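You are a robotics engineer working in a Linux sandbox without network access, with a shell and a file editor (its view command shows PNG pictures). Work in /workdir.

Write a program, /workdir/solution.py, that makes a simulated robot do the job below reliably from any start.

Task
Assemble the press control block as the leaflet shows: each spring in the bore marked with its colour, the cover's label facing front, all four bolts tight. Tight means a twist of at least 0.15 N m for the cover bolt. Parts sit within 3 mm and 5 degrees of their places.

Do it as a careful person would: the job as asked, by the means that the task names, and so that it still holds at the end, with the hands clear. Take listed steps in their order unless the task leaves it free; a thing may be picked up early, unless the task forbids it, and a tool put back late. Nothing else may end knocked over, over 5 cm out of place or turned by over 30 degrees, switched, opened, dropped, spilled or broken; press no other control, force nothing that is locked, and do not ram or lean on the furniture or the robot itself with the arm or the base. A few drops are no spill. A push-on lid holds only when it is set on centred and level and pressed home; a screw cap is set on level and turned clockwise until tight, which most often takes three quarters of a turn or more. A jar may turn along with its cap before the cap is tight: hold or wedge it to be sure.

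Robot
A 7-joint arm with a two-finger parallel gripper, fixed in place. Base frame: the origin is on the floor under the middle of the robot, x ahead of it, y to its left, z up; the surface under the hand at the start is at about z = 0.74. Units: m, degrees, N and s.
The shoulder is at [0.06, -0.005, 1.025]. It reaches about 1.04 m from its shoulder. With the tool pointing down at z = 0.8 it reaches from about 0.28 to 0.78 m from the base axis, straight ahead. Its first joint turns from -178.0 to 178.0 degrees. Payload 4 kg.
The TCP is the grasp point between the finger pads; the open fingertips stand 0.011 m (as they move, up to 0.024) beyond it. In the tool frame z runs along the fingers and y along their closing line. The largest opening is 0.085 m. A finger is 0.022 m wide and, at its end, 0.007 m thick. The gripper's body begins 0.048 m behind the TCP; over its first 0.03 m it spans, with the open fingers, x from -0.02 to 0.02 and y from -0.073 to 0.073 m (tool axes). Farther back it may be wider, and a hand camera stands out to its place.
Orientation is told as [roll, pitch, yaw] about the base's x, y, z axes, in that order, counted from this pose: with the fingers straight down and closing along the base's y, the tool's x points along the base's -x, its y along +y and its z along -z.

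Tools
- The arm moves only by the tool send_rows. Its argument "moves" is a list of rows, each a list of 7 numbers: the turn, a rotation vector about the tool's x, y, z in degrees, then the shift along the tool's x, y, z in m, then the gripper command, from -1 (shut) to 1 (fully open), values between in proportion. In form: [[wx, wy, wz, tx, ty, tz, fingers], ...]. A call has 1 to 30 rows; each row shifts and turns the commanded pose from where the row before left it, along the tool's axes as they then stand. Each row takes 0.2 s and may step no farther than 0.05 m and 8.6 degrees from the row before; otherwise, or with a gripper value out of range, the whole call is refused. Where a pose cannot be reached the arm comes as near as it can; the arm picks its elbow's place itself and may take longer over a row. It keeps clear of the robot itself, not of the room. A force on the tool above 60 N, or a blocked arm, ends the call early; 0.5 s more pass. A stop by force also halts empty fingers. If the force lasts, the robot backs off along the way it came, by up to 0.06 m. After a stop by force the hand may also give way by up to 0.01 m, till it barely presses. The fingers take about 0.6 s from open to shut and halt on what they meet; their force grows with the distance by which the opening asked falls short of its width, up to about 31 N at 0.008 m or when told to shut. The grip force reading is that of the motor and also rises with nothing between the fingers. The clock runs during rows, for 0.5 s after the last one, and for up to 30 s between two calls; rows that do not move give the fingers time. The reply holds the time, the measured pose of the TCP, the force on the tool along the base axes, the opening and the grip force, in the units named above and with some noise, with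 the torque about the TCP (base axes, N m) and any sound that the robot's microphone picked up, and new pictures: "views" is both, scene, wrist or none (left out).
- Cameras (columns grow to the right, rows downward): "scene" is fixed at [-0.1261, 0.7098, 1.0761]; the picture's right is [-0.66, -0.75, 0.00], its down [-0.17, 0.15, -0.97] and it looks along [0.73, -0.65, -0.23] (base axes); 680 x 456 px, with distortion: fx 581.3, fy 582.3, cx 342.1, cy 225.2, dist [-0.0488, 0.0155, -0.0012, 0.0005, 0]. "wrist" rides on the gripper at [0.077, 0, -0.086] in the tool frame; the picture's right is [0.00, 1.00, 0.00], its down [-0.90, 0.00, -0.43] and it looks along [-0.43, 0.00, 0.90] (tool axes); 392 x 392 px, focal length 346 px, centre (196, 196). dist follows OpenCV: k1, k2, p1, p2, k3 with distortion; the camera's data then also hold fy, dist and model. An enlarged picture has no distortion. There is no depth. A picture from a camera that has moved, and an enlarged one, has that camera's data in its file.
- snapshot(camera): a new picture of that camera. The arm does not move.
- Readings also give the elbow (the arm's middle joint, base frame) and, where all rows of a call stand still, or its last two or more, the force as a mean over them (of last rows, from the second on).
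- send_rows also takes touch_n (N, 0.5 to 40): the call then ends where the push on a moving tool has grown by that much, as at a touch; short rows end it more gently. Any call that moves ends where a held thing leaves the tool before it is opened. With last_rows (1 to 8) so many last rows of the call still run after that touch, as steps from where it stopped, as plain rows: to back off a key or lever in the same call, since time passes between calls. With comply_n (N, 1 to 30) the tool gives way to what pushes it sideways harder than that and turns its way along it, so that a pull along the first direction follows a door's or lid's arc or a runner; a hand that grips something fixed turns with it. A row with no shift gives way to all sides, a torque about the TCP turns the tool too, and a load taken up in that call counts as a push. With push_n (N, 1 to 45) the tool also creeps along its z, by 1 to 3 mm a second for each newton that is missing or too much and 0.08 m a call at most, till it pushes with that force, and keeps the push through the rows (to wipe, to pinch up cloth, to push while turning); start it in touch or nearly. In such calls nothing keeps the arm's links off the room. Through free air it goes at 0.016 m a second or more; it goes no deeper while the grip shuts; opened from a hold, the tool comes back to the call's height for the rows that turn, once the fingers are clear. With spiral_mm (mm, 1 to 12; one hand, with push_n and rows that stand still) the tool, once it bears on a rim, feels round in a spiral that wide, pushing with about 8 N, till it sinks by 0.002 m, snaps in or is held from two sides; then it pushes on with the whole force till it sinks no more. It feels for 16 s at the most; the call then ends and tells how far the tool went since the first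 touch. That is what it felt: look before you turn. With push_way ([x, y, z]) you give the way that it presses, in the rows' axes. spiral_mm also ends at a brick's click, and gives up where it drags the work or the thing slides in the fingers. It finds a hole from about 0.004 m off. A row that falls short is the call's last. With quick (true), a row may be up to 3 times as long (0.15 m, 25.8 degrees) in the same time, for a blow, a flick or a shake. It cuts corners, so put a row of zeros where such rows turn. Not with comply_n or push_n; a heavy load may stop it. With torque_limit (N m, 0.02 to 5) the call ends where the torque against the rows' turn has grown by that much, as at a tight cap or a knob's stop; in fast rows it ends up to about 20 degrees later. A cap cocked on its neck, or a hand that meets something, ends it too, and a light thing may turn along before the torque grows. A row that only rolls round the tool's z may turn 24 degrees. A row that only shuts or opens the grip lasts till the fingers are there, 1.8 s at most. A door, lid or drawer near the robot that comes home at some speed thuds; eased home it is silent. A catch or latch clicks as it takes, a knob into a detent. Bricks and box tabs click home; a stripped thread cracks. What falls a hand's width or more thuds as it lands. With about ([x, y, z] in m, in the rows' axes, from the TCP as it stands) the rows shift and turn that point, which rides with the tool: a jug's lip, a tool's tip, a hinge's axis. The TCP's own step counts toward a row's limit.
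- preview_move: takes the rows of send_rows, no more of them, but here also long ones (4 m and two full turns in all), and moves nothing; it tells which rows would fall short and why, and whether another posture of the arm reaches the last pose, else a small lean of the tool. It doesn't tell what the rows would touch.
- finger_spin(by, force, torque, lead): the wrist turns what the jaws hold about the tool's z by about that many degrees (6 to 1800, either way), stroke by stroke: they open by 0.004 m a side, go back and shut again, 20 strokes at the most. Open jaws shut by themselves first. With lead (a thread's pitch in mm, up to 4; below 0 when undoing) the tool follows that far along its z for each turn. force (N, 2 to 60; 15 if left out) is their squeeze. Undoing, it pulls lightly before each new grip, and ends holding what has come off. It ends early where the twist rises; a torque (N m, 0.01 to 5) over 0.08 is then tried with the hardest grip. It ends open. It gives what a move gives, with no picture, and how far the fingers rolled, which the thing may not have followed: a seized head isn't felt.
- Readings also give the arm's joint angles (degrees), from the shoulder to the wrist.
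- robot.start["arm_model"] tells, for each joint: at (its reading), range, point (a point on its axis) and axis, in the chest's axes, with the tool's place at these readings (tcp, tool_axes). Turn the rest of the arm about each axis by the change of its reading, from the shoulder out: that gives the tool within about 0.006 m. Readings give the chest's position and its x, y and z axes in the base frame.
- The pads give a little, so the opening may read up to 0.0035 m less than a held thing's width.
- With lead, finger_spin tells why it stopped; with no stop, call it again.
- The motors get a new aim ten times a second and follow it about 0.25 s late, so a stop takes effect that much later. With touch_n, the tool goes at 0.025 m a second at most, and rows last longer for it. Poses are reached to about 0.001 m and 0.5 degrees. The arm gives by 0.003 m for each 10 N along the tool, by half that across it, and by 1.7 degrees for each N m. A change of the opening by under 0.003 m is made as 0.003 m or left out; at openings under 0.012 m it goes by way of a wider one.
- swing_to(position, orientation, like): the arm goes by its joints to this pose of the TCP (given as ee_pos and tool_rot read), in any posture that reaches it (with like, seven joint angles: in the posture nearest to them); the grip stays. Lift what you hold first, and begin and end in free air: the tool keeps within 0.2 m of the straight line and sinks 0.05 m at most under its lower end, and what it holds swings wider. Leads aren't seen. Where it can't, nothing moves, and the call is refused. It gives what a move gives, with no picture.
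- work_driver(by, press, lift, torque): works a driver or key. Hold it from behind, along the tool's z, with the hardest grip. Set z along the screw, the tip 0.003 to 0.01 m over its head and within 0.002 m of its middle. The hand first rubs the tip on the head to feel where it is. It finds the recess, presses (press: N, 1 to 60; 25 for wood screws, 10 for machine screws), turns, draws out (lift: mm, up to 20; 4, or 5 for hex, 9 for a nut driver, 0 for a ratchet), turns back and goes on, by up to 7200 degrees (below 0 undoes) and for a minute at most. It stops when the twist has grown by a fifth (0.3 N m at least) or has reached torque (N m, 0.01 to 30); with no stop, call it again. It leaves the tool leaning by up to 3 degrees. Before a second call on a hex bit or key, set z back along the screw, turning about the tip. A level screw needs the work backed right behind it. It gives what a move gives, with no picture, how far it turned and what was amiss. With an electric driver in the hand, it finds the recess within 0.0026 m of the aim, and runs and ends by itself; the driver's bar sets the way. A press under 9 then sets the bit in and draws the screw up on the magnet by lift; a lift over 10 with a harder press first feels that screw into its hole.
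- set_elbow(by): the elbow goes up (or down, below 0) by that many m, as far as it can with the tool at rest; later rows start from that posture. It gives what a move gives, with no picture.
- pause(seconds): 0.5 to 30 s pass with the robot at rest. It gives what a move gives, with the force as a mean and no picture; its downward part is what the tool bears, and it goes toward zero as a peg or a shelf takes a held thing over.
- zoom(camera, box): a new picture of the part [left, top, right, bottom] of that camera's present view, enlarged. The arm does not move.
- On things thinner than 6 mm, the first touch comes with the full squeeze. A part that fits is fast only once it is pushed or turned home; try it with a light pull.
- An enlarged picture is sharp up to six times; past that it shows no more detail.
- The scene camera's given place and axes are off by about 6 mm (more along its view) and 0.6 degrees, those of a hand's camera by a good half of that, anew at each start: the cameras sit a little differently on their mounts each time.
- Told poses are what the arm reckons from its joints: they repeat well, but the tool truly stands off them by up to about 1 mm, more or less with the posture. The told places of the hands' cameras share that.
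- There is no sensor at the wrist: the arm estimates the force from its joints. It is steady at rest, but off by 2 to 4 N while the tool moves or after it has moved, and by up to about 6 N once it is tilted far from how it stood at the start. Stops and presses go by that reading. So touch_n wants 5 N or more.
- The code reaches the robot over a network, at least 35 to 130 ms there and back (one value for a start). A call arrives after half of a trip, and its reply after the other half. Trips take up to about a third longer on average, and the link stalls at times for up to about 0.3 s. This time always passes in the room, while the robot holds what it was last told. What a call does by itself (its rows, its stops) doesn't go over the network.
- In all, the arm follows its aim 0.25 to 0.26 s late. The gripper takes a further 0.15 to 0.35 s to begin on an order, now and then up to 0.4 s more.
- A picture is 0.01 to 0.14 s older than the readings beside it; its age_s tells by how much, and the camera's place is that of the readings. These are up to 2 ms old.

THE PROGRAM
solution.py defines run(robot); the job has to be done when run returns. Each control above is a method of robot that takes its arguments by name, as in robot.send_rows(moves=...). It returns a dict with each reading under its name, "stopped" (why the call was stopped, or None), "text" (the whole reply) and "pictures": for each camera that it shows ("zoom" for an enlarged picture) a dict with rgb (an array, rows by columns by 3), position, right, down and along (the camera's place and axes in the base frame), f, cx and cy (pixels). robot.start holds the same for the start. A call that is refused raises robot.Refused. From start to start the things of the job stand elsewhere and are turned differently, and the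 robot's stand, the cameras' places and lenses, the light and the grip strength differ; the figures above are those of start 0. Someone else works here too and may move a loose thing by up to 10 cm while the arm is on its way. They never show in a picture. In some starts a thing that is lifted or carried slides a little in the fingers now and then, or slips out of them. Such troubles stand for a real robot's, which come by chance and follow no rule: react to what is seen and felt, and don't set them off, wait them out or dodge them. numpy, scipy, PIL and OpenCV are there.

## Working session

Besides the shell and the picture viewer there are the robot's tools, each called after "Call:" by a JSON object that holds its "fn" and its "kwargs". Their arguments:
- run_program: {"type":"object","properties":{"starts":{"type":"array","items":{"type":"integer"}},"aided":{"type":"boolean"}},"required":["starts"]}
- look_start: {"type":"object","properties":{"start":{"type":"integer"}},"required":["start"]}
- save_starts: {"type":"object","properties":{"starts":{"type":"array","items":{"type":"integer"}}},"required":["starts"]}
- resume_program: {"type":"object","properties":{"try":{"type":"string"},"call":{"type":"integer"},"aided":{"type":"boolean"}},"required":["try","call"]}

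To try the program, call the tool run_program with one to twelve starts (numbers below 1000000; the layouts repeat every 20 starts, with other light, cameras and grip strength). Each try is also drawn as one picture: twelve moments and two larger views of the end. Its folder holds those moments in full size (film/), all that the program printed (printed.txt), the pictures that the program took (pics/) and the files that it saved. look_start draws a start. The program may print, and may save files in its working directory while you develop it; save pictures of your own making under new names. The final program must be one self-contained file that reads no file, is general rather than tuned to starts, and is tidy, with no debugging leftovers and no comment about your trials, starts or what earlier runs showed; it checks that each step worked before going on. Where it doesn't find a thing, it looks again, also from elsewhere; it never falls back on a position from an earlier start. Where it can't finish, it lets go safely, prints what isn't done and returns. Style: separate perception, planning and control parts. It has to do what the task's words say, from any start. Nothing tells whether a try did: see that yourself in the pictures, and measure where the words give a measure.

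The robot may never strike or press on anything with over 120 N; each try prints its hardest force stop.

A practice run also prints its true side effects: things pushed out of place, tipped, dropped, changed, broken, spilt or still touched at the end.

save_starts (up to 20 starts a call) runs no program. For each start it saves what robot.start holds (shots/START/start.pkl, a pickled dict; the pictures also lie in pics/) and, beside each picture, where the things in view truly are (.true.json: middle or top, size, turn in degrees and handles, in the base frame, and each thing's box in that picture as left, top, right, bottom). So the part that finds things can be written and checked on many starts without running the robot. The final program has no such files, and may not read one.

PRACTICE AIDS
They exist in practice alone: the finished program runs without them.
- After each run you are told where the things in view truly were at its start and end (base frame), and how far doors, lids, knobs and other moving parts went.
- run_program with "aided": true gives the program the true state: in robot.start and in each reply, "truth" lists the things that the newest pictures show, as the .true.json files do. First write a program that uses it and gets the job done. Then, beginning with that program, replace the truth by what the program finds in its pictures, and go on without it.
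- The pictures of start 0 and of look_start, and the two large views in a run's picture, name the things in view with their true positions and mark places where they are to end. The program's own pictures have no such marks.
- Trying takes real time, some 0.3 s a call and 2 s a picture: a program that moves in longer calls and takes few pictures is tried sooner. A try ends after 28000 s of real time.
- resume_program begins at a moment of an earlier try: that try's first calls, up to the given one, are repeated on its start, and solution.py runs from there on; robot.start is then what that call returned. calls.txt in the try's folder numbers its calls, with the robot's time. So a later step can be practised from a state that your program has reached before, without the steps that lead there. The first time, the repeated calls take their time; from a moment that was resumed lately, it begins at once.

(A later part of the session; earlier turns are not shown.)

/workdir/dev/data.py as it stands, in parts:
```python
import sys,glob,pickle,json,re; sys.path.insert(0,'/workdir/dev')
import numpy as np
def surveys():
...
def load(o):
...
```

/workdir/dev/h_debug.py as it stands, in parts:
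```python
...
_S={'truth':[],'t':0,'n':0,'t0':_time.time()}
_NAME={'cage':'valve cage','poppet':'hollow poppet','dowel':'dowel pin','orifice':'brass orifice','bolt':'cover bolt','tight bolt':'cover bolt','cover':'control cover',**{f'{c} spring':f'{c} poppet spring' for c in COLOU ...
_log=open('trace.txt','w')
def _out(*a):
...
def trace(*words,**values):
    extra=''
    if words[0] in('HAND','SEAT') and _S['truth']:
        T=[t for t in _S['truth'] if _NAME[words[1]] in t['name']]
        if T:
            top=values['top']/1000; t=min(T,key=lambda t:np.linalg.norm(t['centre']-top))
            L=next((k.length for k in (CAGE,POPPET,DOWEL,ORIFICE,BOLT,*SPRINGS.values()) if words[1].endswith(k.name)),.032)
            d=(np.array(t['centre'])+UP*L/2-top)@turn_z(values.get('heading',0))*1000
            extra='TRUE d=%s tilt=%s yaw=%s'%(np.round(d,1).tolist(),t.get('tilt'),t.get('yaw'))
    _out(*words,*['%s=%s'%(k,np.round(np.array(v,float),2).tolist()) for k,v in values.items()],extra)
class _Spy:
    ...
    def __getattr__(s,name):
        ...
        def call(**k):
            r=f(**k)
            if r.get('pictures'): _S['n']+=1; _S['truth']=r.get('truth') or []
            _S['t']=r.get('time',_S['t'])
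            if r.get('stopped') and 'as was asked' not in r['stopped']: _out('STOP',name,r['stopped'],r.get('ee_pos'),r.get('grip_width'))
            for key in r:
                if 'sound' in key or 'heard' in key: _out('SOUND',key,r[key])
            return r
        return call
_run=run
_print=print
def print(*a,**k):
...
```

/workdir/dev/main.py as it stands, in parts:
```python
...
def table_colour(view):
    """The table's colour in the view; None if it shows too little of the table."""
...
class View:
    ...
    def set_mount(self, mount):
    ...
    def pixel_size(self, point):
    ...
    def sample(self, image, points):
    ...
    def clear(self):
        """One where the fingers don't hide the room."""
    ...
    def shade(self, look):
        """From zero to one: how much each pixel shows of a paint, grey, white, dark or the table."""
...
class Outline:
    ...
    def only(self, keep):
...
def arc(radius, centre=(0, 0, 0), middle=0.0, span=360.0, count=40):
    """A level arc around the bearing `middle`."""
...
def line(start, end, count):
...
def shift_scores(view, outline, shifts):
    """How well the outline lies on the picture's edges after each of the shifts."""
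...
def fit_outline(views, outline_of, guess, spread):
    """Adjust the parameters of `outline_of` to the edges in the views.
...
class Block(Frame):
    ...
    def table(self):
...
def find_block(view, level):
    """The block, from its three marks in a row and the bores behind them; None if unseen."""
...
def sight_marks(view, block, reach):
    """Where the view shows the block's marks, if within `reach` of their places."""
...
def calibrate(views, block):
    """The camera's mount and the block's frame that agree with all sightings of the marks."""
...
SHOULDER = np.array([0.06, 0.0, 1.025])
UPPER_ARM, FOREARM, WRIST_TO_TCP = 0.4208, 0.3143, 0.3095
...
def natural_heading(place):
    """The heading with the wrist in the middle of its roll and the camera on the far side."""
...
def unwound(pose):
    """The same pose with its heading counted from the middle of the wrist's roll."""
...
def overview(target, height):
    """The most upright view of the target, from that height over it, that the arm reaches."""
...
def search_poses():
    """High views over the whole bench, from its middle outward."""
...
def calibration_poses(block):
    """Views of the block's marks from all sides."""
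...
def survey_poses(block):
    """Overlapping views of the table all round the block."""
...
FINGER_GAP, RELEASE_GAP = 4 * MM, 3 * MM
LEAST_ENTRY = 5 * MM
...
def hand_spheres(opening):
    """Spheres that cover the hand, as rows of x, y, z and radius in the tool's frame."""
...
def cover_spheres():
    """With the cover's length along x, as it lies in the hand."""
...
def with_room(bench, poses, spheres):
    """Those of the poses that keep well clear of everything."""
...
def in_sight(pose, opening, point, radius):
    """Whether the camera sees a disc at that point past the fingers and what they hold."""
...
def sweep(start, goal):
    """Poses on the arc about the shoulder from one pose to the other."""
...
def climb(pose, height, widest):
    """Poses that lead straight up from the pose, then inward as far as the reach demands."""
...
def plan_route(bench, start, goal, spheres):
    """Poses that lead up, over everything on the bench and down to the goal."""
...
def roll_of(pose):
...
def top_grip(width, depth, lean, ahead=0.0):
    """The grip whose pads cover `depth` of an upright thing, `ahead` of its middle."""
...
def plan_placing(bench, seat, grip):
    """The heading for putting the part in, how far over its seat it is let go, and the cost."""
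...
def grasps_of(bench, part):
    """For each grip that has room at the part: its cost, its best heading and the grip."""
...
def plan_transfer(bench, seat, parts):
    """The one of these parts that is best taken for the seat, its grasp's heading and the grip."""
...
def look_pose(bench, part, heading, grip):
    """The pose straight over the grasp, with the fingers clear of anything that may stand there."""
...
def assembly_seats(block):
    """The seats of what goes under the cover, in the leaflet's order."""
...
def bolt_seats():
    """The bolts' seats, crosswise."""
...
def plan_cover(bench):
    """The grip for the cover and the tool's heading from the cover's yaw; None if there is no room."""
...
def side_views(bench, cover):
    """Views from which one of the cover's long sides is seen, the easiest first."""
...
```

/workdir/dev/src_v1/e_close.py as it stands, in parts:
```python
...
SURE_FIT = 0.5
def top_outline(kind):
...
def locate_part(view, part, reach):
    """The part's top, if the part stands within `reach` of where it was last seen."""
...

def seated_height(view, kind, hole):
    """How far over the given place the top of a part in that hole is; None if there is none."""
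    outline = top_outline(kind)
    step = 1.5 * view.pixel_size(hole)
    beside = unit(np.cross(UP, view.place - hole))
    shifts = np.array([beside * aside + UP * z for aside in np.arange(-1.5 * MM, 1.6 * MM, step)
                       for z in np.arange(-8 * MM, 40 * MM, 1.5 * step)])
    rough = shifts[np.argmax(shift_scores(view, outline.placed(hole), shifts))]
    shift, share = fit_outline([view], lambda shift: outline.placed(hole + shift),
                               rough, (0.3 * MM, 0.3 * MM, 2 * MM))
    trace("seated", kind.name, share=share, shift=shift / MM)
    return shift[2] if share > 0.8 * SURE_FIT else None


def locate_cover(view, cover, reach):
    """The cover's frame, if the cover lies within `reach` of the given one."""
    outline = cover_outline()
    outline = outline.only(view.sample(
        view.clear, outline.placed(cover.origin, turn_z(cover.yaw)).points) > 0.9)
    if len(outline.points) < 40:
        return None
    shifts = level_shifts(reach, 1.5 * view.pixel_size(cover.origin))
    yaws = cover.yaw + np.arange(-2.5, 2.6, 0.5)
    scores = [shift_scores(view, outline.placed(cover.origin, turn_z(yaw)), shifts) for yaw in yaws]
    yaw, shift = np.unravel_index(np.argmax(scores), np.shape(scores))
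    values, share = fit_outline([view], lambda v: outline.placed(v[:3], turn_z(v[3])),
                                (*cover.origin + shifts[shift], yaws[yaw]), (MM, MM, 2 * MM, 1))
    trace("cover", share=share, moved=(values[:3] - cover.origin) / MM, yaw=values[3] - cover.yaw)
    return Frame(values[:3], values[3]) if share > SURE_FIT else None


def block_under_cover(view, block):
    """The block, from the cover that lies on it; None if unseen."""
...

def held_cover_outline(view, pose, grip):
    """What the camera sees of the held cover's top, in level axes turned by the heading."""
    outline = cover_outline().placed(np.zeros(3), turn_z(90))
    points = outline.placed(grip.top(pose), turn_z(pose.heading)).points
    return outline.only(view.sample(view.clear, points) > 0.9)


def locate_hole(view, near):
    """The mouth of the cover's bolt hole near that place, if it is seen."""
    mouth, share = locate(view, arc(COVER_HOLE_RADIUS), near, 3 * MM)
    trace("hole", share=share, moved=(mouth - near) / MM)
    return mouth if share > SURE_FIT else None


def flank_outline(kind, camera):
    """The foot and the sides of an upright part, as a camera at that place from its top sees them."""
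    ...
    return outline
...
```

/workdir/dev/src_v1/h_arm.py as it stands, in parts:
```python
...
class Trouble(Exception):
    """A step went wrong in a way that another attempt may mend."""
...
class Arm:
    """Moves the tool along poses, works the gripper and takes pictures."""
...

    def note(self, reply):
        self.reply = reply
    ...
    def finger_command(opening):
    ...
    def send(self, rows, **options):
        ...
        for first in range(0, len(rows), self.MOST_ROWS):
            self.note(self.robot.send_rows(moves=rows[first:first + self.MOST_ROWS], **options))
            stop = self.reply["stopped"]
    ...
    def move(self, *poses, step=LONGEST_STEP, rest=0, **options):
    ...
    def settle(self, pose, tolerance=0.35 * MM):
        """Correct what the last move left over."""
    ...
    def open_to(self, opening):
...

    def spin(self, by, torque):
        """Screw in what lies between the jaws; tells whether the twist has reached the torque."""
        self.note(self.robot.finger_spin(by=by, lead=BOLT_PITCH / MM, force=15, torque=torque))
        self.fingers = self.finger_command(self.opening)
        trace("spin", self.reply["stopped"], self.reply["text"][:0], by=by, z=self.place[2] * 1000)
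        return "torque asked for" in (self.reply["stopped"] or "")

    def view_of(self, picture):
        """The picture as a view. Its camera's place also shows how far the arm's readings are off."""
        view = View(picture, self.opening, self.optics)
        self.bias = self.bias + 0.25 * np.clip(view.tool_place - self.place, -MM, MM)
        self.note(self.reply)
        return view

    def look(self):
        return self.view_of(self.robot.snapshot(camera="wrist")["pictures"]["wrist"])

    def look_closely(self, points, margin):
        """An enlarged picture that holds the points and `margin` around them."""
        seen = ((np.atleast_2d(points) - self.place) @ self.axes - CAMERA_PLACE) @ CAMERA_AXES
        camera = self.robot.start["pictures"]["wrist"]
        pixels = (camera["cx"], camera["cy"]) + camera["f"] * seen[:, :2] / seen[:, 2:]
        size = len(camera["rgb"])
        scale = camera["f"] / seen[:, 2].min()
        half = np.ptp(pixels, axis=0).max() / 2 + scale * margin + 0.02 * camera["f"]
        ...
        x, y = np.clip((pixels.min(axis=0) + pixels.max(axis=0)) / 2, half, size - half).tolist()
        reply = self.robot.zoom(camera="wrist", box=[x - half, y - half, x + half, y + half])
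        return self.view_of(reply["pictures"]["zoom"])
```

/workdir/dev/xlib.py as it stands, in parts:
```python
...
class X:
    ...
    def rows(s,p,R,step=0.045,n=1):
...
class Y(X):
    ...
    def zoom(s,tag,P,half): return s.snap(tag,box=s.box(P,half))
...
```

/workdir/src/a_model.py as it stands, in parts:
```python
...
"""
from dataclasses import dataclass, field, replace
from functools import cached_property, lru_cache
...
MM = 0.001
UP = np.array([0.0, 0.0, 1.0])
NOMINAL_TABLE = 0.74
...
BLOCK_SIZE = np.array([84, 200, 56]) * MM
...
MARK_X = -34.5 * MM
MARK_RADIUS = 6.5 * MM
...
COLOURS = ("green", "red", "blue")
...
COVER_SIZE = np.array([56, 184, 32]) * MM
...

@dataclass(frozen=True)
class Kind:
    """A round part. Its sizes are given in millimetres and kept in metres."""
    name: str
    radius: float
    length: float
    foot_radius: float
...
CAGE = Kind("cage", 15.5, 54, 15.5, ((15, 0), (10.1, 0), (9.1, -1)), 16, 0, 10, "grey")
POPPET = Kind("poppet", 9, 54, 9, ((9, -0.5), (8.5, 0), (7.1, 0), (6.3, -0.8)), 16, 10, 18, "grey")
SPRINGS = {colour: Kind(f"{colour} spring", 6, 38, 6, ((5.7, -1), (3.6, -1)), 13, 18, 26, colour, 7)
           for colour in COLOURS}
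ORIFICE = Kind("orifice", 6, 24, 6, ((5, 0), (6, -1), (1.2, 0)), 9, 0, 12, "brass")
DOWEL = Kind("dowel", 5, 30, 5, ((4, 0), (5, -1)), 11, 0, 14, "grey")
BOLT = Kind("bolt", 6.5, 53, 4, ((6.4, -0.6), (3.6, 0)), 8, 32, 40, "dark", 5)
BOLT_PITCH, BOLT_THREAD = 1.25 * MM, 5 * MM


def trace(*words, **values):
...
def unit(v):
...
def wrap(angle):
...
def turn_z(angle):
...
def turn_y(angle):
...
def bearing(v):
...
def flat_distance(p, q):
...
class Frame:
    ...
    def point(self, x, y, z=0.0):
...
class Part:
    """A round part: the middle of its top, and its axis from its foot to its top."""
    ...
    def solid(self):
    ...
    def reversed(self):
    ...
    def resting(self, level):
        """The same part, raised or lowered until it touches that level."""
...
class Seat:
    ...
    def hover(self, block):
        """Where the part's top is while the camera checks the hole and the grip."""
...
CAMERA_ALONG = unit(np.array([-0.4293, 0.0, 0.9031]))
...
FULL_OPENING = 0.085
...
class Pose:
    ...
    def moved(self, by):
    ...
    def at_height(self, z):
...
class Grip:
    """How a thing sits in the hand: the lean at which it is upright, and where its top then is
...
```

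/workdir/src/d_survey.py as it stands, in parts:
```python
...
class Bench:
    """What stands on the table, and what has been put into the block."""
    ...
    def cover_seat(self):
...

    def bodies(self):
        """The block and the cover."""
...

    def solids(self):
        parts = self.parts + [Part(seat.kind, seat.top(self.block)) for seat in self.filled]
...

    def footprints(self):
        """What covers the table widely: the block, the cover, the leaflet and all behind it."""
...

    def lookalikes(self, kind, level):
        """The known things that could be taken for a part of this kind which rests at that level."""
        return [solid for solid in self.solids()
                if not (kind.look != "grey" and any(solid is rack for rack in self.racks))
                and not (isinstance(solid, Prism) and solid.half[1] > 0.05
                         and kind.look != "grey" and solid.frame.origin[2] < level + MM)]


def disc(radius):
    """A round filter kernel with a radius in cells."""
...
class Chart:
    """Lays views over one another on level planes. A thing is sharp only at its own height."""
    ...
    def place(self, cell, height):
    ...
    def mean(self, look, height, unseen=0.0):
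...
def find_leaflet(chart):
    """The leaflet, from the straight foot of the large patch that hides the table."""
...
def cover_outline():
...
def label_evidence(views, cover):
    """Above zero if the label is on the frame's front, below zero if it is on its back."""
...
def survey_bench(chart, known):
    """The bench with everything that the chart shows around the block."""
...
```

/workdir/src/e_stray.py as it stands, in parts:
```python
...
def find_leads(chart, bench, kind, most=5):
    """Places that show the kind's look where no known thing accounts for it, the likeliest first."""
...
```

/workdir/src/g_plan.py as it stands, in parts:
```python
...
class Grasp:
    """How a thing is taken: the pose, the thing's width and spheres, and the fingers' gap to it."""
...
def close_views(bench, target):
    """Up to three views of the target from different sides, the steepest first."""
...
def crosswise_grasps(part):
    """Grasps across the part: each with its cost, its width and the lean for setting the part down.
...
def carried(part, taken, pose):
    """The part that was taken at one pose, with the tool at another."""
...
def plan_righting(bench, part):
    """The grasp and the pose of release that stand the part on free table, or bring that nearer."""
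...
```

```bash
cd /workdir; python3 - <<'E'
def sub(f,a,b,n=1):
    s=open(f).read(); assert a in s,(f,a); open(f,'w').write(s.replace(a,b) if n==0 else s.replace(a,b,n))
def between(f,a,b,new):
    s=open(f).read(); i=s.index(a); j=s.index(b,i) if b else len(s); open(f,'w').write(s[:i]+new+s[j:])
between('src/d_survey.py','    def lookalikes','def disc(','''    def lookalikes(self, kind, level):
        """The known things that could be taken for a part of this kind at that level."""
        plain = [] if kind.look == "grey" else self.racks + [
            body for body in self.bodies() if body.frame.origin[2] < level + MM]
        return [solid for solid in self.solids() if not any(solid == other for other in plain)]


''')
sub('src/a_model.py','''@dataclass
class Frame:
    """A level frame: its origin and its turn about the vertical."""
    origin: np.ndarray
    yaw: float
''','''@dataclass
class Frame:
    """A level frame: its origin and its turn about the vertical."""
    origin: np.ndarray
    yaw: float
''')
between('src/d_survey.py','    def solids(self)','    def footprints','''    def small_things(self):
        parts = self.parts + [Part(seat.kind, seat.top(self.block)) for seat in self.filled]
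        return self.key + [part.solid for part in parts]

    def solids(self):
        return self.bodies() + self.racks + self.small_things() + [self.leaflet] * bool(self.leaflet)

''')
between('src/d_survey.py','    def lookalikes','def disc(','''    def lookalikes(self, kind, level):
        """The known things that could be taken for a part of this kind that rests at that level."""
        if kind.look == "grey":
            return self.solids()
        beside = [body for body in self.bodies() if body.frame.origin[2] > level + MM]
        return beside + self.small_things() + [self.leaflet] * bool(self.leaflet)


''')
E_='src/e_close.py'
between(E_,'def seated_height','def locate_cover','''def seated_offset(view, kind, top):
    """Where a part in its hole has its top, from the given place; None if none is seen there."""
    if kind in SPRINGS.values():
        coil, above = (view.sample(view.shade(kind.look), top + arc(4.6 * MM).points + UP * z).mean()
                       for z in (-2 * MM, 0.025))
        trace("seated", kind.name, coil=coil, above=above)
        return np.zeros(3) if coil > 0.35 and above < 0.2 else None
    outline = top_outline(kind)
    step = 1.5 * view.pixel_size(top)
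    beside = unit(np.cross(UP, view.place - top))
    shifts = np.array([beside * aside + UP * z for aside in np.arange(-1.5 * MM, 1.6 * MM, step)
                       for z in np.arange(-9 * MM, 0.014, 1.5 * step)])
    rough = shifts[np.argmax(shift_scores(view, outline.placed(top), shifts))]
    shift, share = fit_outline([view], lambda shift: outline.placed(top + shift),
                               rough, (0.3 * MM, 0.3 * MM, 2 * MM))
    trace("seated", kind.name, share=share, shift=shift / MM)
    return shift if share > SURE_FIT else None


''')
between(E_,'def held_cover_outline','def locate_hole','')
between(E_,'def flank_outline',None,'''def measure_cover_grip(view, pose, grip):
    """How the cover now sits in the hand; None if it isn't seen there.

    It can only slide in the plane of the pads and tilt about their closing line.
    """
    top, axes = grip.top(pose), turn_z(pose.heading)
    outline = cover_outline().placed(np.zeros(3), turn_z(90))
    outline = outline.only(view.sample(view.clear, outline.placed(top, axes).points) > 0.9)

    def placed(values):
        return outline.placed(top + axes @ values[:3], axes @ turn_y(pose.lean - grip.lean + values[3]))

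    shifts = np.array(list(product(np.arange(-3, 3.1, 0.5), (-0.4, 0, 0.4), np.arange(-10, 2, 0.5)))) * MM
    tilts = np.arange(-8, 8.1, 0.5)
    scores = [shift_scores(view, placed((0, 0, 0, tilt)), shifts @ axes.T) for tilt in tilts]
    tilt, shift = np.unravel_index(np.argmax(scores), np.shape(scores))
    values, share = fit_outline([view], placed, (*shifts[shift], tilts[tilt]), (0.5 * MM, MM, MM, 1))
    trace("grip", share=share, shift=values[:3] / MM, tilt=values[3])
    if share < SURE_FIT:
        return None
    lean = grip.lean - values[3]
    return Grip(lean, turn_y(lean - pose.lean) @ ((top - pose.place) @ axes + values[:3]))


''')
H='src/h_arm.py'
sub(H,'''    def note(self, reply):''','''    def call(self, control, **arguments):
        try:
            return getattr(self.robot, control)(**arguments)
        except self.robot.Refused as refusal:
            raise Trouble(f"{control} was refused: {refusal}") from None

    def note(self, reply):''')
sub(H,'self.robot.send_rows(moves=rows[first:first + self.MOST_ROWS], **options)','self.call("send_rows", moves=rows[first:first + self.MOST_ROWS], **options)')
sub(H,'self.robot.snapshot(camera="wrist")','self.call("snapshot", camera="wrist")')
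sub(H,'self.robot.zoom(camera="wrist", box','self.call("zoom", camera="wrist", box')
between(H,'    def spin(','    def view_of','''    def spin(self, by, torque):
        """Screw in what lies between the jaws; tells whether the twist has reached the torque.

        The jaws take a new hold at each stroke, so the tool need hardly follow the thread.
        """
        self.note(self.call("finger_spin", by=by, lead=0.1, force=15, torque=torque))
        self.fingers = self.finger_command(self.opening)
        trace("spin", self.reply["stopped"], by=by, at=self.place * 1000, q7=self.reply["joint angles"][6])
        return "torque asked for" in (self.reply["stopped"] or "")

    def raise_elbow(self):
        """In free air: go back to the elbow-up posture if the shoulder has swung round."""
        swing, pitch, *_ = self.reply["joint angles"]
        pose = self.pose
        toward = bearing(pose.place - WRIST_TO_TCP * pose.axes[:, 2] - SHOULDER)
        if pitch < 0 or abs(swing - toward) > 90:
            trace("swing", q=self.reply["joint angles"])
            roll = float(np.clip(pose.heading - natural_heading(pose.place), -170, 170))
            self.note(self.call("swing_to", position=list(self.reply["ee_pos"]),
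                                orientation=list(self.reply["tool_rot"]),
                                like=[toward, 25, 0, 85, 0, 70, roll]))
            trace("swung", q=self.reply["joint angles"])

''')
E
cat > src/i_job.py <<'E'
# ======================================================================================
# The job
# ======================================================================================

TOUCH = 8.0
TIGHTENING_TORQUE, FINAL_TORQUE = 0.22, 0.28
NUDGES = np.array([(0, 0, 0), (0, 0, 0), (1.3, 0, 0), (-1.3, 0, 0), (0, 1, 0), (0, -1, 0)]) * MM
ATTEMPTS = 7


class Job:
    """Leads the arm through the leaflet's steps, and checks each of them."""

    def __init__(self, robot):
        self.arm = Arm(robot)
        self.bench = None
        self.held = None
        self.stale = False

    # ---- Moving about ----

    def spheres(self):
        hand = hand_spheres(round(self.arm.opening, 3))
        return np.vstack([hand, self.held.held_spheres]) if self.held else hand

    def travel(self, goal):
        *way, _ = plan_route(self.bench, self.arm.pose, goal, self.spheres())
        if way:
            self.arm.move(*way)
        self.arm.move(goal, rest=1)
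        self.arm.settle(goal, tolerance=4 * MM)

    def view_from(self, pose):
        self.travel(pose)
        return self.arm.look()

    def rise(self):
        """Go up, over the leaflet's height."""
        self.arm.move(*climb(self.arm.pose, NOMINAL_TABLE + 0.2, 0.62))
        self.arm.move(*climb(self.arm.pose, NOMINAL_TABLE + 0.36, 0.55))
        self.arm.raise_elbow()

    # ---- Handling ----

    def lower(self, pose, touch=TOUCH):
        """From straight over the pose, feel down to it; tells how far over it the tool stopped."""
        self.arm.settle(pose.at_height(self.arm.place[2]))
        if self.arm.move(pose, touch_n=touch):
            return self.arm.place[2] - pose.place[2]
        return 0.0

    def take(self, grasp):
        """Come down on the thing with the fingers on either side of it, and grip it."""
        short = self.lower(grasp.pose)
        if short > 2.5 * MM:
            raise Trouble("the fingers met something on their way down")
        self.arm.settle(grasp.pose.moved(UP * (short + MM) * (short != 0)), tolerance=0.5 * MM)
        if not self.arm.grasp(grasp.width):
            self.arm.open_to(grasp.width + 2 * grasp.gap)
            raise Trouble("the fingers did not close on it")
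        self.held = grasp
        trace("took", width=self.arm.opening * 1000, short=short / MM)

    def let_go(self):
        held, self.held = self.held, None
        self.arm.open_to(held.width + 2 * RELEASE_GAP)

    def set_down(self, pose):
        """Put what the hand holds down at the pose, and lift the hand clear of it."""
        self.travel(pose.moved(UP * 0.03))
        short = self.lower(pose)
        trace("set down", short=short / MM)
        self.let_go()
        self.arm.move(self.arm.pose.moved(UP * 0.04))

    # ---- Finding things ----

    def search_block(self):
        self.rise()
        for pose in search_poses():
            self.arm.move(*sweep(self.arm.pose, pose), rest=1)
            view = self.arm.look()
            colour = table_colour(view)
            if colour is not None:
                self.arm.optics.table_rgb = view.table_rgb = colour
                if block := find_block(view, NOMINAL_TABLE + BLOCK_SIZE[2]):
                    return block
        raise Trouble("the block is not to be seen")

    def find_block_again(self):
        """Look round the block's last place, and take on the place where it is now."""
        bench, block = self.bench, self.bench.block
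        spots = [(0, 0), (-0.1, 0.1), (-0.1, -0.1), (0, 0.18), (0, -0.18), (0.1, 0)]
        poses = [overview(block.point(x + MARK_X, y), 0.36) for x, y in spots]
        for pose in with_room(bench, poses, self.spheres()):
            view = self.view_from(pose)
            found = block_under_cover(view, block) if bench.covered else find_block(view, block.origin[2])
            if found and found.bore_y == block.bore_y:
                trace("block", moved=(found.origin - block.origin) / MM, yaw=found.yaw - block.yaw)
                bench.block = replace(found, yaw=block.yaw + wrap(found.yaw - block.yaw))
                return True
        return False

    def sight_block(self, view):
        """Correct the block's place by its marks in the view; tells whether they were there."""
        block = self.bench.block
        marks = sight_marks(view, block, reach=3.5 * MM)
        if marks:
            shift = np.mean([place - block.mark(colour) for colour, place in marks.items()], axis=0)
            trace("marks", n=len(marks), shift=shift / MM)
            block.origin = block.origin + shift
        return bool(marks)

    def survey_views(self):
        views = []
        for pose in survey_poses(self.bench.block):
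            self.arm.move(*sweep(self.arm.pose, pose), rest=1)
            views.append(self.arm.look())
        self.arm.raise_elbow()
        return views

    def explore(self):
        """Find the block, learn the camera's mount from it and take stock of the table."""
        self.bench = Bench(self.search_block())
        views = self.survey_views()
        self.bench.leaflet = find_leaflet(Chart(views, self.bench.block))
        poses = with_room(self.bench, calibration_poses(self.bench.block), self.spheres())
        result = calibrate([self.view_from(pose) for pose in poses], self.bench.block)
        if len(poses) < 4 or not result:
            raise Trouble("the sightings of the block disagree")
        self.arm.optics.mount, self.bench.block = result
        for view in views:
            view.set_mount(self.arm.optics.mount)
        self.bench = survey_bench(Chart(views, self.bench.block), self.bench)
        self.stale = False
        trace("stock", [(p.kind.name, np.round(p.top[:2], 3).tolist()) for p in self.bench.parts])

    def survey_again(self):
        """Take stock anew. Parts that are no longer where they were are searched for."""
        self.rise()
        self.arm.open_to(FULL_OPENING)
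        self.find_block_again()
        self.rise()
        chart, before = Chart(self.survey_views(), self.bench.block), self.bench.parts
        self.bench = bench = survey_bench(chart, self.bench)
        seen = bench.parts
        bench.parts = [part for part in before if part.tilt == 0 and among(part, seen)]
        trace("stock", len(bench.parts), [(p.kind.name, np.round(p.top[:2], 3).tolist()) for p in seen if not among(p, bench.parts)])
        for kind in bench.missing():
            leads = [part.top for part in seen + before if part.kind is kind and not among(part, bench.parts)]
            for lead in leads + find_leads(chart, bench, kind):
                if kind in bench.missing():
                    self.retrieve(kind, lead)
        self.stale = False

    def examine(self, kind, near):
        """Look at the place from several sides; gives the part of this kind that is there, if any."""
        views = []
        self.arm.fingers = self.arm.finger_command(FULL_OPENING)
        for pose in close_views(self.bench, near):
            self.travel(pose)
            views.append(self.arm.look_closely(near, 0.03 + kind.length / 2))
        part = identify(views, self.bench, kind, near) if len(views) > 1 else None
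        trace("EXAM", kind.name, views=len(views), near=near * 1000, **(dict(mid=part.middle * 1000, tilt=part.tilt, az=bearing(part.axis)) if part else {}))
        return None if not part or among(part, self.bench.parts) else part

    def retrieve(self, kind, near):
        """If a stray part is near that place, stand it where it can be taken, and list it."""
        for _ in range(4):
            part = self.examine(kind, near)
            if not part:
                return
            ready = part.tilt == 0 and any(grasps_of(self.bench, part))
            plan = None if ready else plan_righting(self.bench, part)
            if not plan:
                return self.bench.parts.append(part)
            grasp, release = plan
            trace("righting", lean=grasp.pose.lean, roll=roll_of(grasp.pose), width=grasp.width / MM, down=release.lean, to=release.place * 1000)
            self.arm.fingers = self.arm.finger_command(grasp.width + 2 * grasp.gap)
            self.travel(grasp.pose.moved(UP * (part.solid.frame.origin[2] - part.lowest + 0.012)))
            self.take(grasp)
            self.set_down(release)
            near = carried(part, grasp.pose, release).middle

    # ---- The round parts ----

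    def find_part(self, part, pose):
        """Pin the part down from the pose, or else from straight above."""
        self.travel(pose)
        top = locate_part(self.arm.look_closely(part.top, part.kind.radius + 0.012), part, 9 * MM)
        if top is None:
            for above in with_room(self.bench, [overview(part.top, 0.24)], self.spheres()):
                self.travel(above)
                top = locate_part(self.arm.look_closely(part.top, 0.035), part, 0.014)
        if top is None:
            self.bench.parts.remove(part)
            raise Trouble(f"the {part.kind.name} is not where it was")
        part.top = top

    def fetch(self, seat):
        kind, bench = seat.kind, self.bench
        width = 2 * kind.radius
        plan = plan_transfer(bench, seat, [part for part in bench.parts if part.kind is kind and part.tilt == 0])
        if not plan:
            raise Trouble(f"no {kind.name} is seen where the fingers have room")
        part, heading, grip = plan
        self.arm.fingers = self.arm.finger_command(width + 2 * FINGER_GAP)
        self.find_part(part, look_pose(bench, part, heading, grip))
        _, heading, grip = plan_transfer(bench, seat, [part]) or plan
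        trace("plan", seat.name, lean=grip.lean, roll=heading - natural_heading(part.top), top=part.top * 1000)
        self.travel(look_pose(bench, part, heading, grip))
        bench.parts.remove(part)
        self.take(Grasp(grip.pose(part.top, heading), width, part.spheres, grip=grip))

    def aim(self, seat):
        """Bring the held part over its hole; gives the heading and how far over the seat it is let go."""
        kind, held = seat.kind, self.held
        for _ in range(3):
            block = self.bench.block
            placing = plan_placing(self.bench, seat, held.grip)
            if not placing:
                raise Trouble("the fingers have no room at its seat")
            heading, drop, _ = placing
            self.travel(held.grip.pose(seat.hover(block), heading))
            mouth = block.point(*seat.hole, kind.mouth)
            if kind is BOLT:
                seen = locate_hole(self.arm.look_closely(mouth, 0.012), mouth)
                if seen is not None:
                    block.origin = block.origin + seen - mouth
                    return heading, drop
            else:
                mark = min(map(block.mark, COLOURS), key=lambda mark: flat_distance(mark, mouth)
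                           + (not in_sight(self.arm.pose, held.width, mark, MARK_RADIUS)))
                view = self.arm.look_closely([mouth, mark], 0.012)
                trace("HAND", kind.name, top=held.grip.top(self.arm.pose) * 1000, heading=heading)
                if self.sight_block(view):
                    return heading, drop
            if not self.find_block_again():
                break
        raise Trouble("its hole is not to be seen")

    def insert(self, seat):
        """Feel the held part into its hole and let it go there."""
        kind, grip = seat.kind, self.held.grip
        for nudge in NUDGES:
            heading, drop = self.aim(seat)
            block = self.bench.block
            top = seat.top(block) + turn_z(heading) @ nudge
            entering = block.origin[2] + kind.mouth + kind.length
            self.arm.move(grip.pose(np.r_[top[:2], entering + 0.011], heading), rest=1)
            short = self.lower(grip.pose(top + UP * drop, heading))
            entry = entering - grip.top(self.arm.pose)[2]
            trace("insert", short=short / MM, entry=entry / MM, drop=drop / MM, force=self.arm.reply["ft_force"])
            if entry > LEAST_ENTRY - 1.5 * MM:
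                return self.let_go()
            self.arm.move(self.arm.pose.moved(UP * 0.015))
        raise Trouble("it does not go into its hole")

    def look_at_seat(self, seat, top):
        """From over the seat: how far the top of its part is from that place; None if unseen."""
        pose = self.arm.pose
        self.travel(top_grip(FULL_OPENING / 2, -0.05, max(pose.lean, 0)).pose(top, pose.heading))
        offset = seated_offset(self.arm.look_closely(top, seat.kind.radius + 0.014), seat.kind, top)
        trace("SEAT", seat.kind.name, top=top * 1000)
        return offset

    def is_seated(self, seat):
        offset = self.look_at_seat(seat, seat.top(self.bench.block))
        return offset is not None and offset[2] < 2.5 * MM

    def press_home(self, seat):
        """Press with the shut fingertips on a part that stands proud of its seat."""
        pose = top_grip(0, 0, 0).pose(seat.top(self.bench.block) + UP * 0.5 * MM, self.arm.pose.heading)
        self.travel(pose.moved(UP * (seat.kind.mouth + seat.kind.length - seat.kind.seated + 0.01)))
        self.arm.open_to(0)
        self.lower(pose, touch=1.5 * TOUCH)
        self.arm.move(self.arm.pose.moved(UP * 0.02))
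        self.arm.open_to(FULL_OPENING / 2)

    def fit_part(self, seat):
        self.fetch(seat)
        try:
            self.insert(seat)
        except Dropped:
            self.held = None
            if flat_distance(self.arm.place, seat.top(self.bench.block)) > 0.03 or not self.is_seated(seat):
                raise
        if not self.is_seated(seat):
            self.press_home(seat)
            if not self.is_seated(seat):
                raise Trouble("it does not sit in its place")
        self.bench.filled.append(seat)

    # ---- The cover ----

    def read_label(self):
        """Turn the cover's frame so that the label is seen on its front."""
        cover, seen = self.bench.cover, []
        self.arm.fingers = self.arm.finger_command(FULL_OPENING)
        for pose in side_views(self.bench, cover):
            direction = bearing(pose.axes @ CAMERA_ALONG)
            if any(abs(wrap(direction - other)) < 50 for other in seen):
                continue
            seen.append(direction)
            view = self.view_from(pose)
            cover = locate_cover(view, cover, 8 * MM)
            if not cover:
                raise Trouble("the cover is not where it was")
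            evidence = label_evidence([view], cover)
            trace("label", evidence=evidence)
            if abs(evidence) > 0.15:
                self.bench.cover = replace(cover, yaw=wrap(cover.yaw + 180 * (evidence < 0)))
                return
        raise Trouble("the cover's label is not to be seen")

    def fetch_cover(self):
        """Take the cover; gives the tool's heading from the cover's yaw."""
        if not self.bench.cover:
            raise Trouble("the cover is not to be seen")
        self.read_label()
        plan = plan_cover(self.bench)
        if not plan:
            raise Trouble("the fingers have no room at the cover")
        grip, turn, gap = plan
        cover = self.bench.cover
        self.arm.fingers = self.arm.finger_command(COVER_SIZE[0] + 2 * gap)
        view = self.view_from(unwound(grip.pose(cover.origin + UP * 0.06, cover.yaw + turn)))
        cover = locate_cover(view, cover, 6 * MM)
        if not cover:
            raise Trouble("the cover is not where it was")
        cover.origin[2] = self.bench.block.table + COVER_SIZE[2]
        pose = unwound(grip.pose(cover.origin, cover.yaw + turn))
        self.arm.move(pose.moved(UP * 0.035))
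        self.bench.cover = None
        self.take(Grasp(pose, COVER_SIZE[0], cover_spheres(cover), gap, grip))
        return turn

    def fit_cover(self):
        turn = self.fetch_cover()
        bench, planned = self.bench, self.held.grip
        beside = unwound(planned.pose(bench.cover_seat.point(0.021, 0, 0.036), bench.block.yaw + turn))
        view = self.view_from(beside)
        trace("HAND", "cover", top=planned.top(self.arm.pose) * 1000, heading=beside.heading)
        grip = measure_cover_grip(view, self.arm.pose, planned)
        if not grip or abs(grip.lean - planned.lean) > 6:
            raise Trouble("it has shifted in the fingers")
        if not self.sight_block(view):
            raise Trouble("the block is not where it was")
        for nudge in NUDGES[1:]:
            pose = grip.pose(bench.cover_seat.origin + turn_z(beside.heading) @ nudge - UP * MM, beside.heading)
            self.arm.move(pose.moved(UP * 0.036), rest=1)
            short = self.lower(pose, touch=1.5 * TOUCH)
            trace("cover on", short=short / MM, force=self.arm.reply["ft_force"])
            if short < 4 * MM:
                break
            self.arm.move(pose.moved(UP * 0.036))
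        else:
            raise Trouble("it does not go on")
        self.let_go()
        self.arm.move(self.arm.pose.moved(UP * 0.06), rest=1)
        cover = locate_cover(self.arm.look(), bench.cover_seat, 4 * MM)
        if not cover or np.linalg.norm(cover.origin - bench.cover_seat.origin) > 2.8 * MM:
            raise Trouble("it does not sit in its place")
        bench.covered = True

    # ---- The bolts ----

    def tighten(self, seat):
        """Spin the bolt down between the fingertips until it resists, then give it a firmer twist."""
        width, head = 2 * BOLT.radius, self.bench.block.point(*seat.hole, BOLT.seated)
        self.arm.fingers = self.arm.finger_command(width + 2 * FINGER_GAP)
        grip = top_grip(width, BOLT.grip_depth - 2 * MM, 0)
        self.travel(grip.pose(head + UP * 0.035, natural_heading(head)))
        offset = self.look_at_seat(seat, head)
        if offset is None:
            raise Trouble("the bolt is not where it was")
        head[:2] += offset[:2]
        self.arm.move(grip.pose(head + UP * 0.016, self.arm.pose.heading))
        for _ in range(4):
            if self.lower(grip.pose(head, self.arm.pose.heading)) > MM:
                raise Trouble("the fingers met something on their way down")
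            if self.arm.spin(800, TIGHTENING_TORQUE):
                break
        else:
            raise Trouble("it does not come tight")
        self.arm.settle(grip.pose(head, self.arm.pose.heading), tolerance=0.5 * MM)
        self.arm.spin(60, FINAL_TORQUE)
        self.arm.move(self.arm.pose.moved(UP * 0.02))
        offset = self.look_at_seat(seat, head)
        if offset is None or offset[2] > 2.5 * MM:
            raise Trouble("its head is not down on the cover")

    # ---- The whole ----

    def attempt(self, name, step, *arguments):
        """Do the step; after a trouble, put the load back, look at the bench anew and try again."""
        for _ in range(ATTEMPTS):
            try:
                if self.held:
                    self.set_down(self.held.pose)
                if self.stale and step != self.explore:
                    self.survey_again()
                step(*arguments)
                return True
            except Trouble as trouble:
                print(f"{name}: {trouble}")
                self.stale = True
                if isinstance(trouble, Dropped):
                    self.held = None
        return False

    def withdraw(self):
        """Let go of what is still held, as low as can be, and take the hand clear."""
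        with suppress(Trouble):
            if self.held:
                self.set_down(self.held.pose)
        with suppress(Trouble):
            if self.held:
                self.arm.move(self.arm.pose.at_height(self.bench.block.table), touch_n=TOUCH)
                self.let_go()
        with suppress(Trouble):
            self.rise()

    def steps(self):
        return ([(seat.name, self.fit_part, seat) for seat in assembly_seats(self.bench.block)]
                + [("cover", self.fit_cover)]
                + [(seat.name, self.fit_part, seat) for seat in bolt_seats()]
                + [(f"tightening {seat.name}", self.tighten, seat) for seat in bolt_seats()])

    def run(self):
        if not self.attempt("survey", self.explore):
            self.withdraw()
            return print("Not done: the block was not found, so nothing is assembled.")
        steps = self.steps()
        while steps and self.attempt(*steps[0]):
            steps.pop(0)
        self.withdraw()
        print("Not done: " + ", ".join(step[0] for step in steps) if steps else "The block is assembled.")


def run(robot):
    Job(robot).run()
E
python3 - <<'E'
def sub(f,a,b,n=1):
    s=open(f).read(); assert a in s,(f,a); open(f,'w').write(s.replace(a,b) if n==0 else s.replace(a,b,n))
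import os; os.chdir('/workdir')
sub('src/a_model.py','from dataclasses','from contextlib import suppress\nfrom dataclasses')
sub('src/a_model.py','''@dataclass(frozen=True)
class Seat:''','''def among(part, parts):
    """Whether one of the parts is of the same kind and at the same place."""
    return any(other.kind is part.kind and flat_distance(other.middle, part.middle) < 4 * MM
               for other in parts)


@dataclass(frozen=True)
class Seat:''')
sub('src/a_model.py','BOLT_PITCH, BOLT_THREAD = 1.25 * MM, 5 * MM\n','''BOLT_THREAD = 5 * MM
PARTS_LIST = {CAGE: 3, POPPET: 3, **dict.fromkeys(SPRINGS.values(), 1), ORIFICE: 1, DOWEL: 2, BOLT: 4}
''')
sub('src/d_survey.py','''    def bodies(self):''','''    def missing(self):
        """The kinds of which there are too few, on the table and in the block together."""
        kinds = [thing.kind for thing in self.parts + self.filled]
        return [kind for kind, count in PARTS_LIST.items() if kinds.count(kind) < count]

    def bodies(self):''')
sub('dev/h_debug.py',"""    _out(*words,""","""    if words[0]=='EXAM' and _S['truth']:
        T=[t for t in _S['truth'] if _NAME[words[1]] in t['name']]
        if T:
            t=min(T,key=lambda t:np.linalg.norm(t['centre']-values.get('mid',values['near'])/1000))
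            extra='TRUE %s tilt=%s yaw=%s'%(t['centre'],t.get('tilt'),t.get('yaw'))
    _out(*words,""")
sub('dev/h_debug.py',"""            _S['t']=r.get('time',_S['t'])
""","""            _S['t']=r.get('time',_S['t'])
            if 'joint angles' in r: _q.write('%.1f %s %s %s\\n'%(_S['t'],name,r['ee_pos'],r['joint angles'])); _q.flush()
""")
sub('dev/h_debug.py',"_log=open('trace.txt','w')","_log=open('trace.txt','w'); _q=open('joints.txt','w')")
sub('dev/h_debug.py',"""_run=run
""","""import pickle as _pk
_identify=identify; _ex=[]
def _pic(v): return dict(rgb=v.rgb.astype(np.uint8),f=v.focal,cx=v.centre[0],cy=v.centre[1],position=v.told_place,right=v.told_axes[:,0],down=v.told_axes[:,1],along=v.told_axes[:,2])
def _plain(b):
    P=lambda s:(s.frame.origin,s.frame.yaw,s.half,s.radius)
    return dict(block=(b.block.origin,b.block.yaw,b.block.bore_y),leaflet=b.leaflet and (b.leaflet.frame.origin,b.leaflet.frame.yaw),cover=b.cover and (b.cover.origin,b.cover.yaw),racks=[P(s) for s in b.racks],key=[P(s) for s in b.key],parts=[(p.kind.name,p.top,p.axis) for p in b.parts],filled=[(s.kind.name,s.hole) for s in b.filled],covered=b.covered,free=b.free)
def identify(views,bench,kind,near):
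    _ex.append(dict(views=[(_pic(v),v.opening) for v in views],optics=(_S['arm'].optics.mount,_S['arm'].optics.table_rgb),bench=_plain(bench),kind=kind.name,near=near,truth=_S['truth'],t=_S['t']))
    _pk.dump(_ex,open('exam.pkl','wb'))
    return _identify(views,bench,kind,near)
_init=Arm.__init__
def _init2(self,robot): _init(self,robot); _S['arm']=self
Arm.__init__=_init2
_run=run
""")
E
cat > dev/h_lay.py <<'E'
def _run(robot):
    job=Job(robot); arm=job.arm; job.explore(); bench=job.bench
    for kind in (POPPET,CAGE,DOWEL,BOLT,ORIFICE,SPRINGS['red']):
      try:
        part=min((p for p in bench.parts if p.kind is kind),key=lambda p:abs(flat_distance(p.top,SHOULDER)-.55))
        bench.parts.remove(part); part=job.examine(kind,part.top)
        if not part: continue
        for k in range((2,2,1,1,1,1)[[POPPET,CAGE,DOWEL,BOLT,ORIFICE,SPRINGS['red']].index(kind)]):
            if k==0:
                opts=[o for o in crosswise_grasps(part) if o[0]>20]
                import builtins; orig=crosswise_grasps; globals()['crosswise_grasps']=lambda p:[o for o in orig(p) if o[0]>20]
                plan=plan_righting(bench,part); globals()['crosswise_grasps']=orig
            else: plan=plan_righting(bench,part.reversed())
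            if not plan: _out('no plan'); break
            grasp,release=plan
            trace("laying",lean=grasp.pose.lean,roll=roll_of(grasp.pose),down=release.lean,to=release.place*1000)
            arm.fingers=arm.finger_command(grasp.width+2*grasp.gap)
            job.travel(grasp.pose.moved(UP*(part.solid.frame.origin[2]-part.lowest+.012))); job.take(grasp); job.set_down(release)
            part=carried(part,grasp.pose,release); _out('expect',np.round(part.middle,3),round(part.tilt),round(bearing(part.axis)))
            _ex_n=len(_ex); seen=job.examine(kind,part.middle); _ex[-1]['expect']=(part.top,part.axis); _pk.dump(_ex,open('exam.pkl','wb'))
        if kind in (POPPET,CAGE): bench.parts.append(part)
        else: job.retrieve(kind,part.middle)
      except Trouble as e:
        _out('trouble',e)
        if job.held: job.let_go()
        job.rise()
E
python3 dev/build.py h_debug h_lay; cd dev; python3 - <<'E'
import pickle,time,numpy as np
import main as m
from data import *
S=surveys()
for s in (0,19):
    op,b,views,cs=load(S[s]); t=time.time(); ch=m.Chart(views,b); bench=m.survey_bench(ch,m.Bench(b)); print(s,len(bench.parts),len(bench.free),bench.missing(),time.time()-t)
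    print([round(p.lean) for p in m.survey_poses(b)],len(m.calibration_poses(b)),len(m.search_poses()))
    for kind in (m.CAGE,m.DOWEL,m.BOLT,m.ORIFICE):
      for az in (0,100,200):
        spot=bench.free[len(bench.free)//2][0]; ax=m.turn_z(az)@m.turn_y(kind.lying_tilt)@m.UP
        p=m.Part(kind,spot+ax*kind.length/2,ax).resting(b.table); t=time.time(); r=m.plan_righting(bench,p)
        print(kind.name,az,np.round(spot,2),r and (r[0].pose.lean,round(m.roll_of(r[0].pose)),round(r[1].lean),np.round(r[1].place,3),round(m.carried(p,r[0].pose,r[1]).tilt)),round(time.time()-t,1))
E
```

```text
0 16 865 [] 3.1715099811553955
[25, 25, 16, 10, 10, 19, 25, 25, 25, 25, 25, 31] 8 10
cage 0 [0.52 0.54 0.74] (15, 50, 15, array([0.491, 0.516, 0.766]), 90) 0.3
cage 100 [0.52 0.54 0.74] (15, 50, 15, array([0.468, 0.54 , 0.766]), 90) 0.3
cage 200 [0.52 0.54 0.74] (65, 30, -25, array([0.455, 0.47 , 0.774]), 0) 0.2
dowel 0 [0.52 0.54 0.74] (65, 51, -25, array([0.467, 0.462, 0.767]), 180) 0.4
dowel 100 [0.52 0.54 0.74] (65, 51, -25, array([0.467, 0.462, 0.767]), 180) 0.3
dowel 200 [0.52 0.54 0.74] (65, 30, -25, array([0.467, 0.462, 0.767]), 0) 0.3
bolt 0 [0.52 0.54 0.74] (15, 49, 15, array([0.506, 0.533, 0.768]), 87) 0.2
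bolt 100 [0.52 0.54 0.74] (15, 49, 15, array([0.482, 0.558, 0.768]), 87) 0.2
bolt 200 [0.52 0.54 0.74] (65, 31, -22, array([0.46 , 0.47 , 0.803]), 0) 0.2
orifice 0 [0.52 0.54 0.74] (70, 51, -20, array([0.483, 0.47 , 0.77 ]), 180) 0.3
orifice 100 [0.52 0.54 0.74] (70, 51, -20, array([0.483, 0.47 , 0.77 ]), 180) 0.3
orifice 200 [0.52 0.54 0.74] (70, 31, -20, array([0.483, 0.47 , 0.77 ]), 0) 0.3
19 16 879 [] 3.311628818511963
[25, 25, 16, 16, 19, 25, 25, 25, 25, 25, 25, 31] 8 10
cage 0 [0.06 0.81 0.74] (30, 0, 30, array([0.089, 0.679, 0.763]), 90) 0.7
cage 100 [0.06 0.81 0.74] (30, 10, 30, array([0.052, 0.671, 0.769]), 90) 0.3
cage 200 [0.06 0.81 0.74] (30, 20, 30, array([0.022, 0.679, 0.763]), 90) 0.7
dowel 0 [0.06 0.81 0.74] (30, 0, 30, array([0.054, 0.676, 0.767]), 90) 0.7
dowel 100 [0.06 0.81 0.74] (65, 10, -25, array([0.06 , 0.604, 0.767]), 180) 0.3
dowel 200 [0.06 0.81 0.74] (30, 20, 30, array([0.054, 0.676, 0.767]), 90) 0.7
bolt 0 [0.06 0.81 0.74] (30, 0, 30, array([0.089, 0.677, 0.764]), 87) 0.3
bolt 100 [0.06 0.81 0.74] (30, 10, 30, array([0.062, 0.692, 0.767]), 87) 0.2
bolt 200 [0.06 0.81 0.74] (30, 20, 30, array([0.021, 0.677, 0.764]), 87) 0.3
orifice 0 [0.06 0.81 0.74] (30, 0, 30, array([0.054, 0.676, 0.767]), 90) 0.6
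orifice 100 [0.06 0.81 0.74] (70, 10, -20, array([0.066, 0.62 , 0.77 ]), 180) 0.2
orifice 200 [0.06 0.81 0.74] (30, 20, 30, array([0.054, 0.676, 0.767]), 90) 0.6
```

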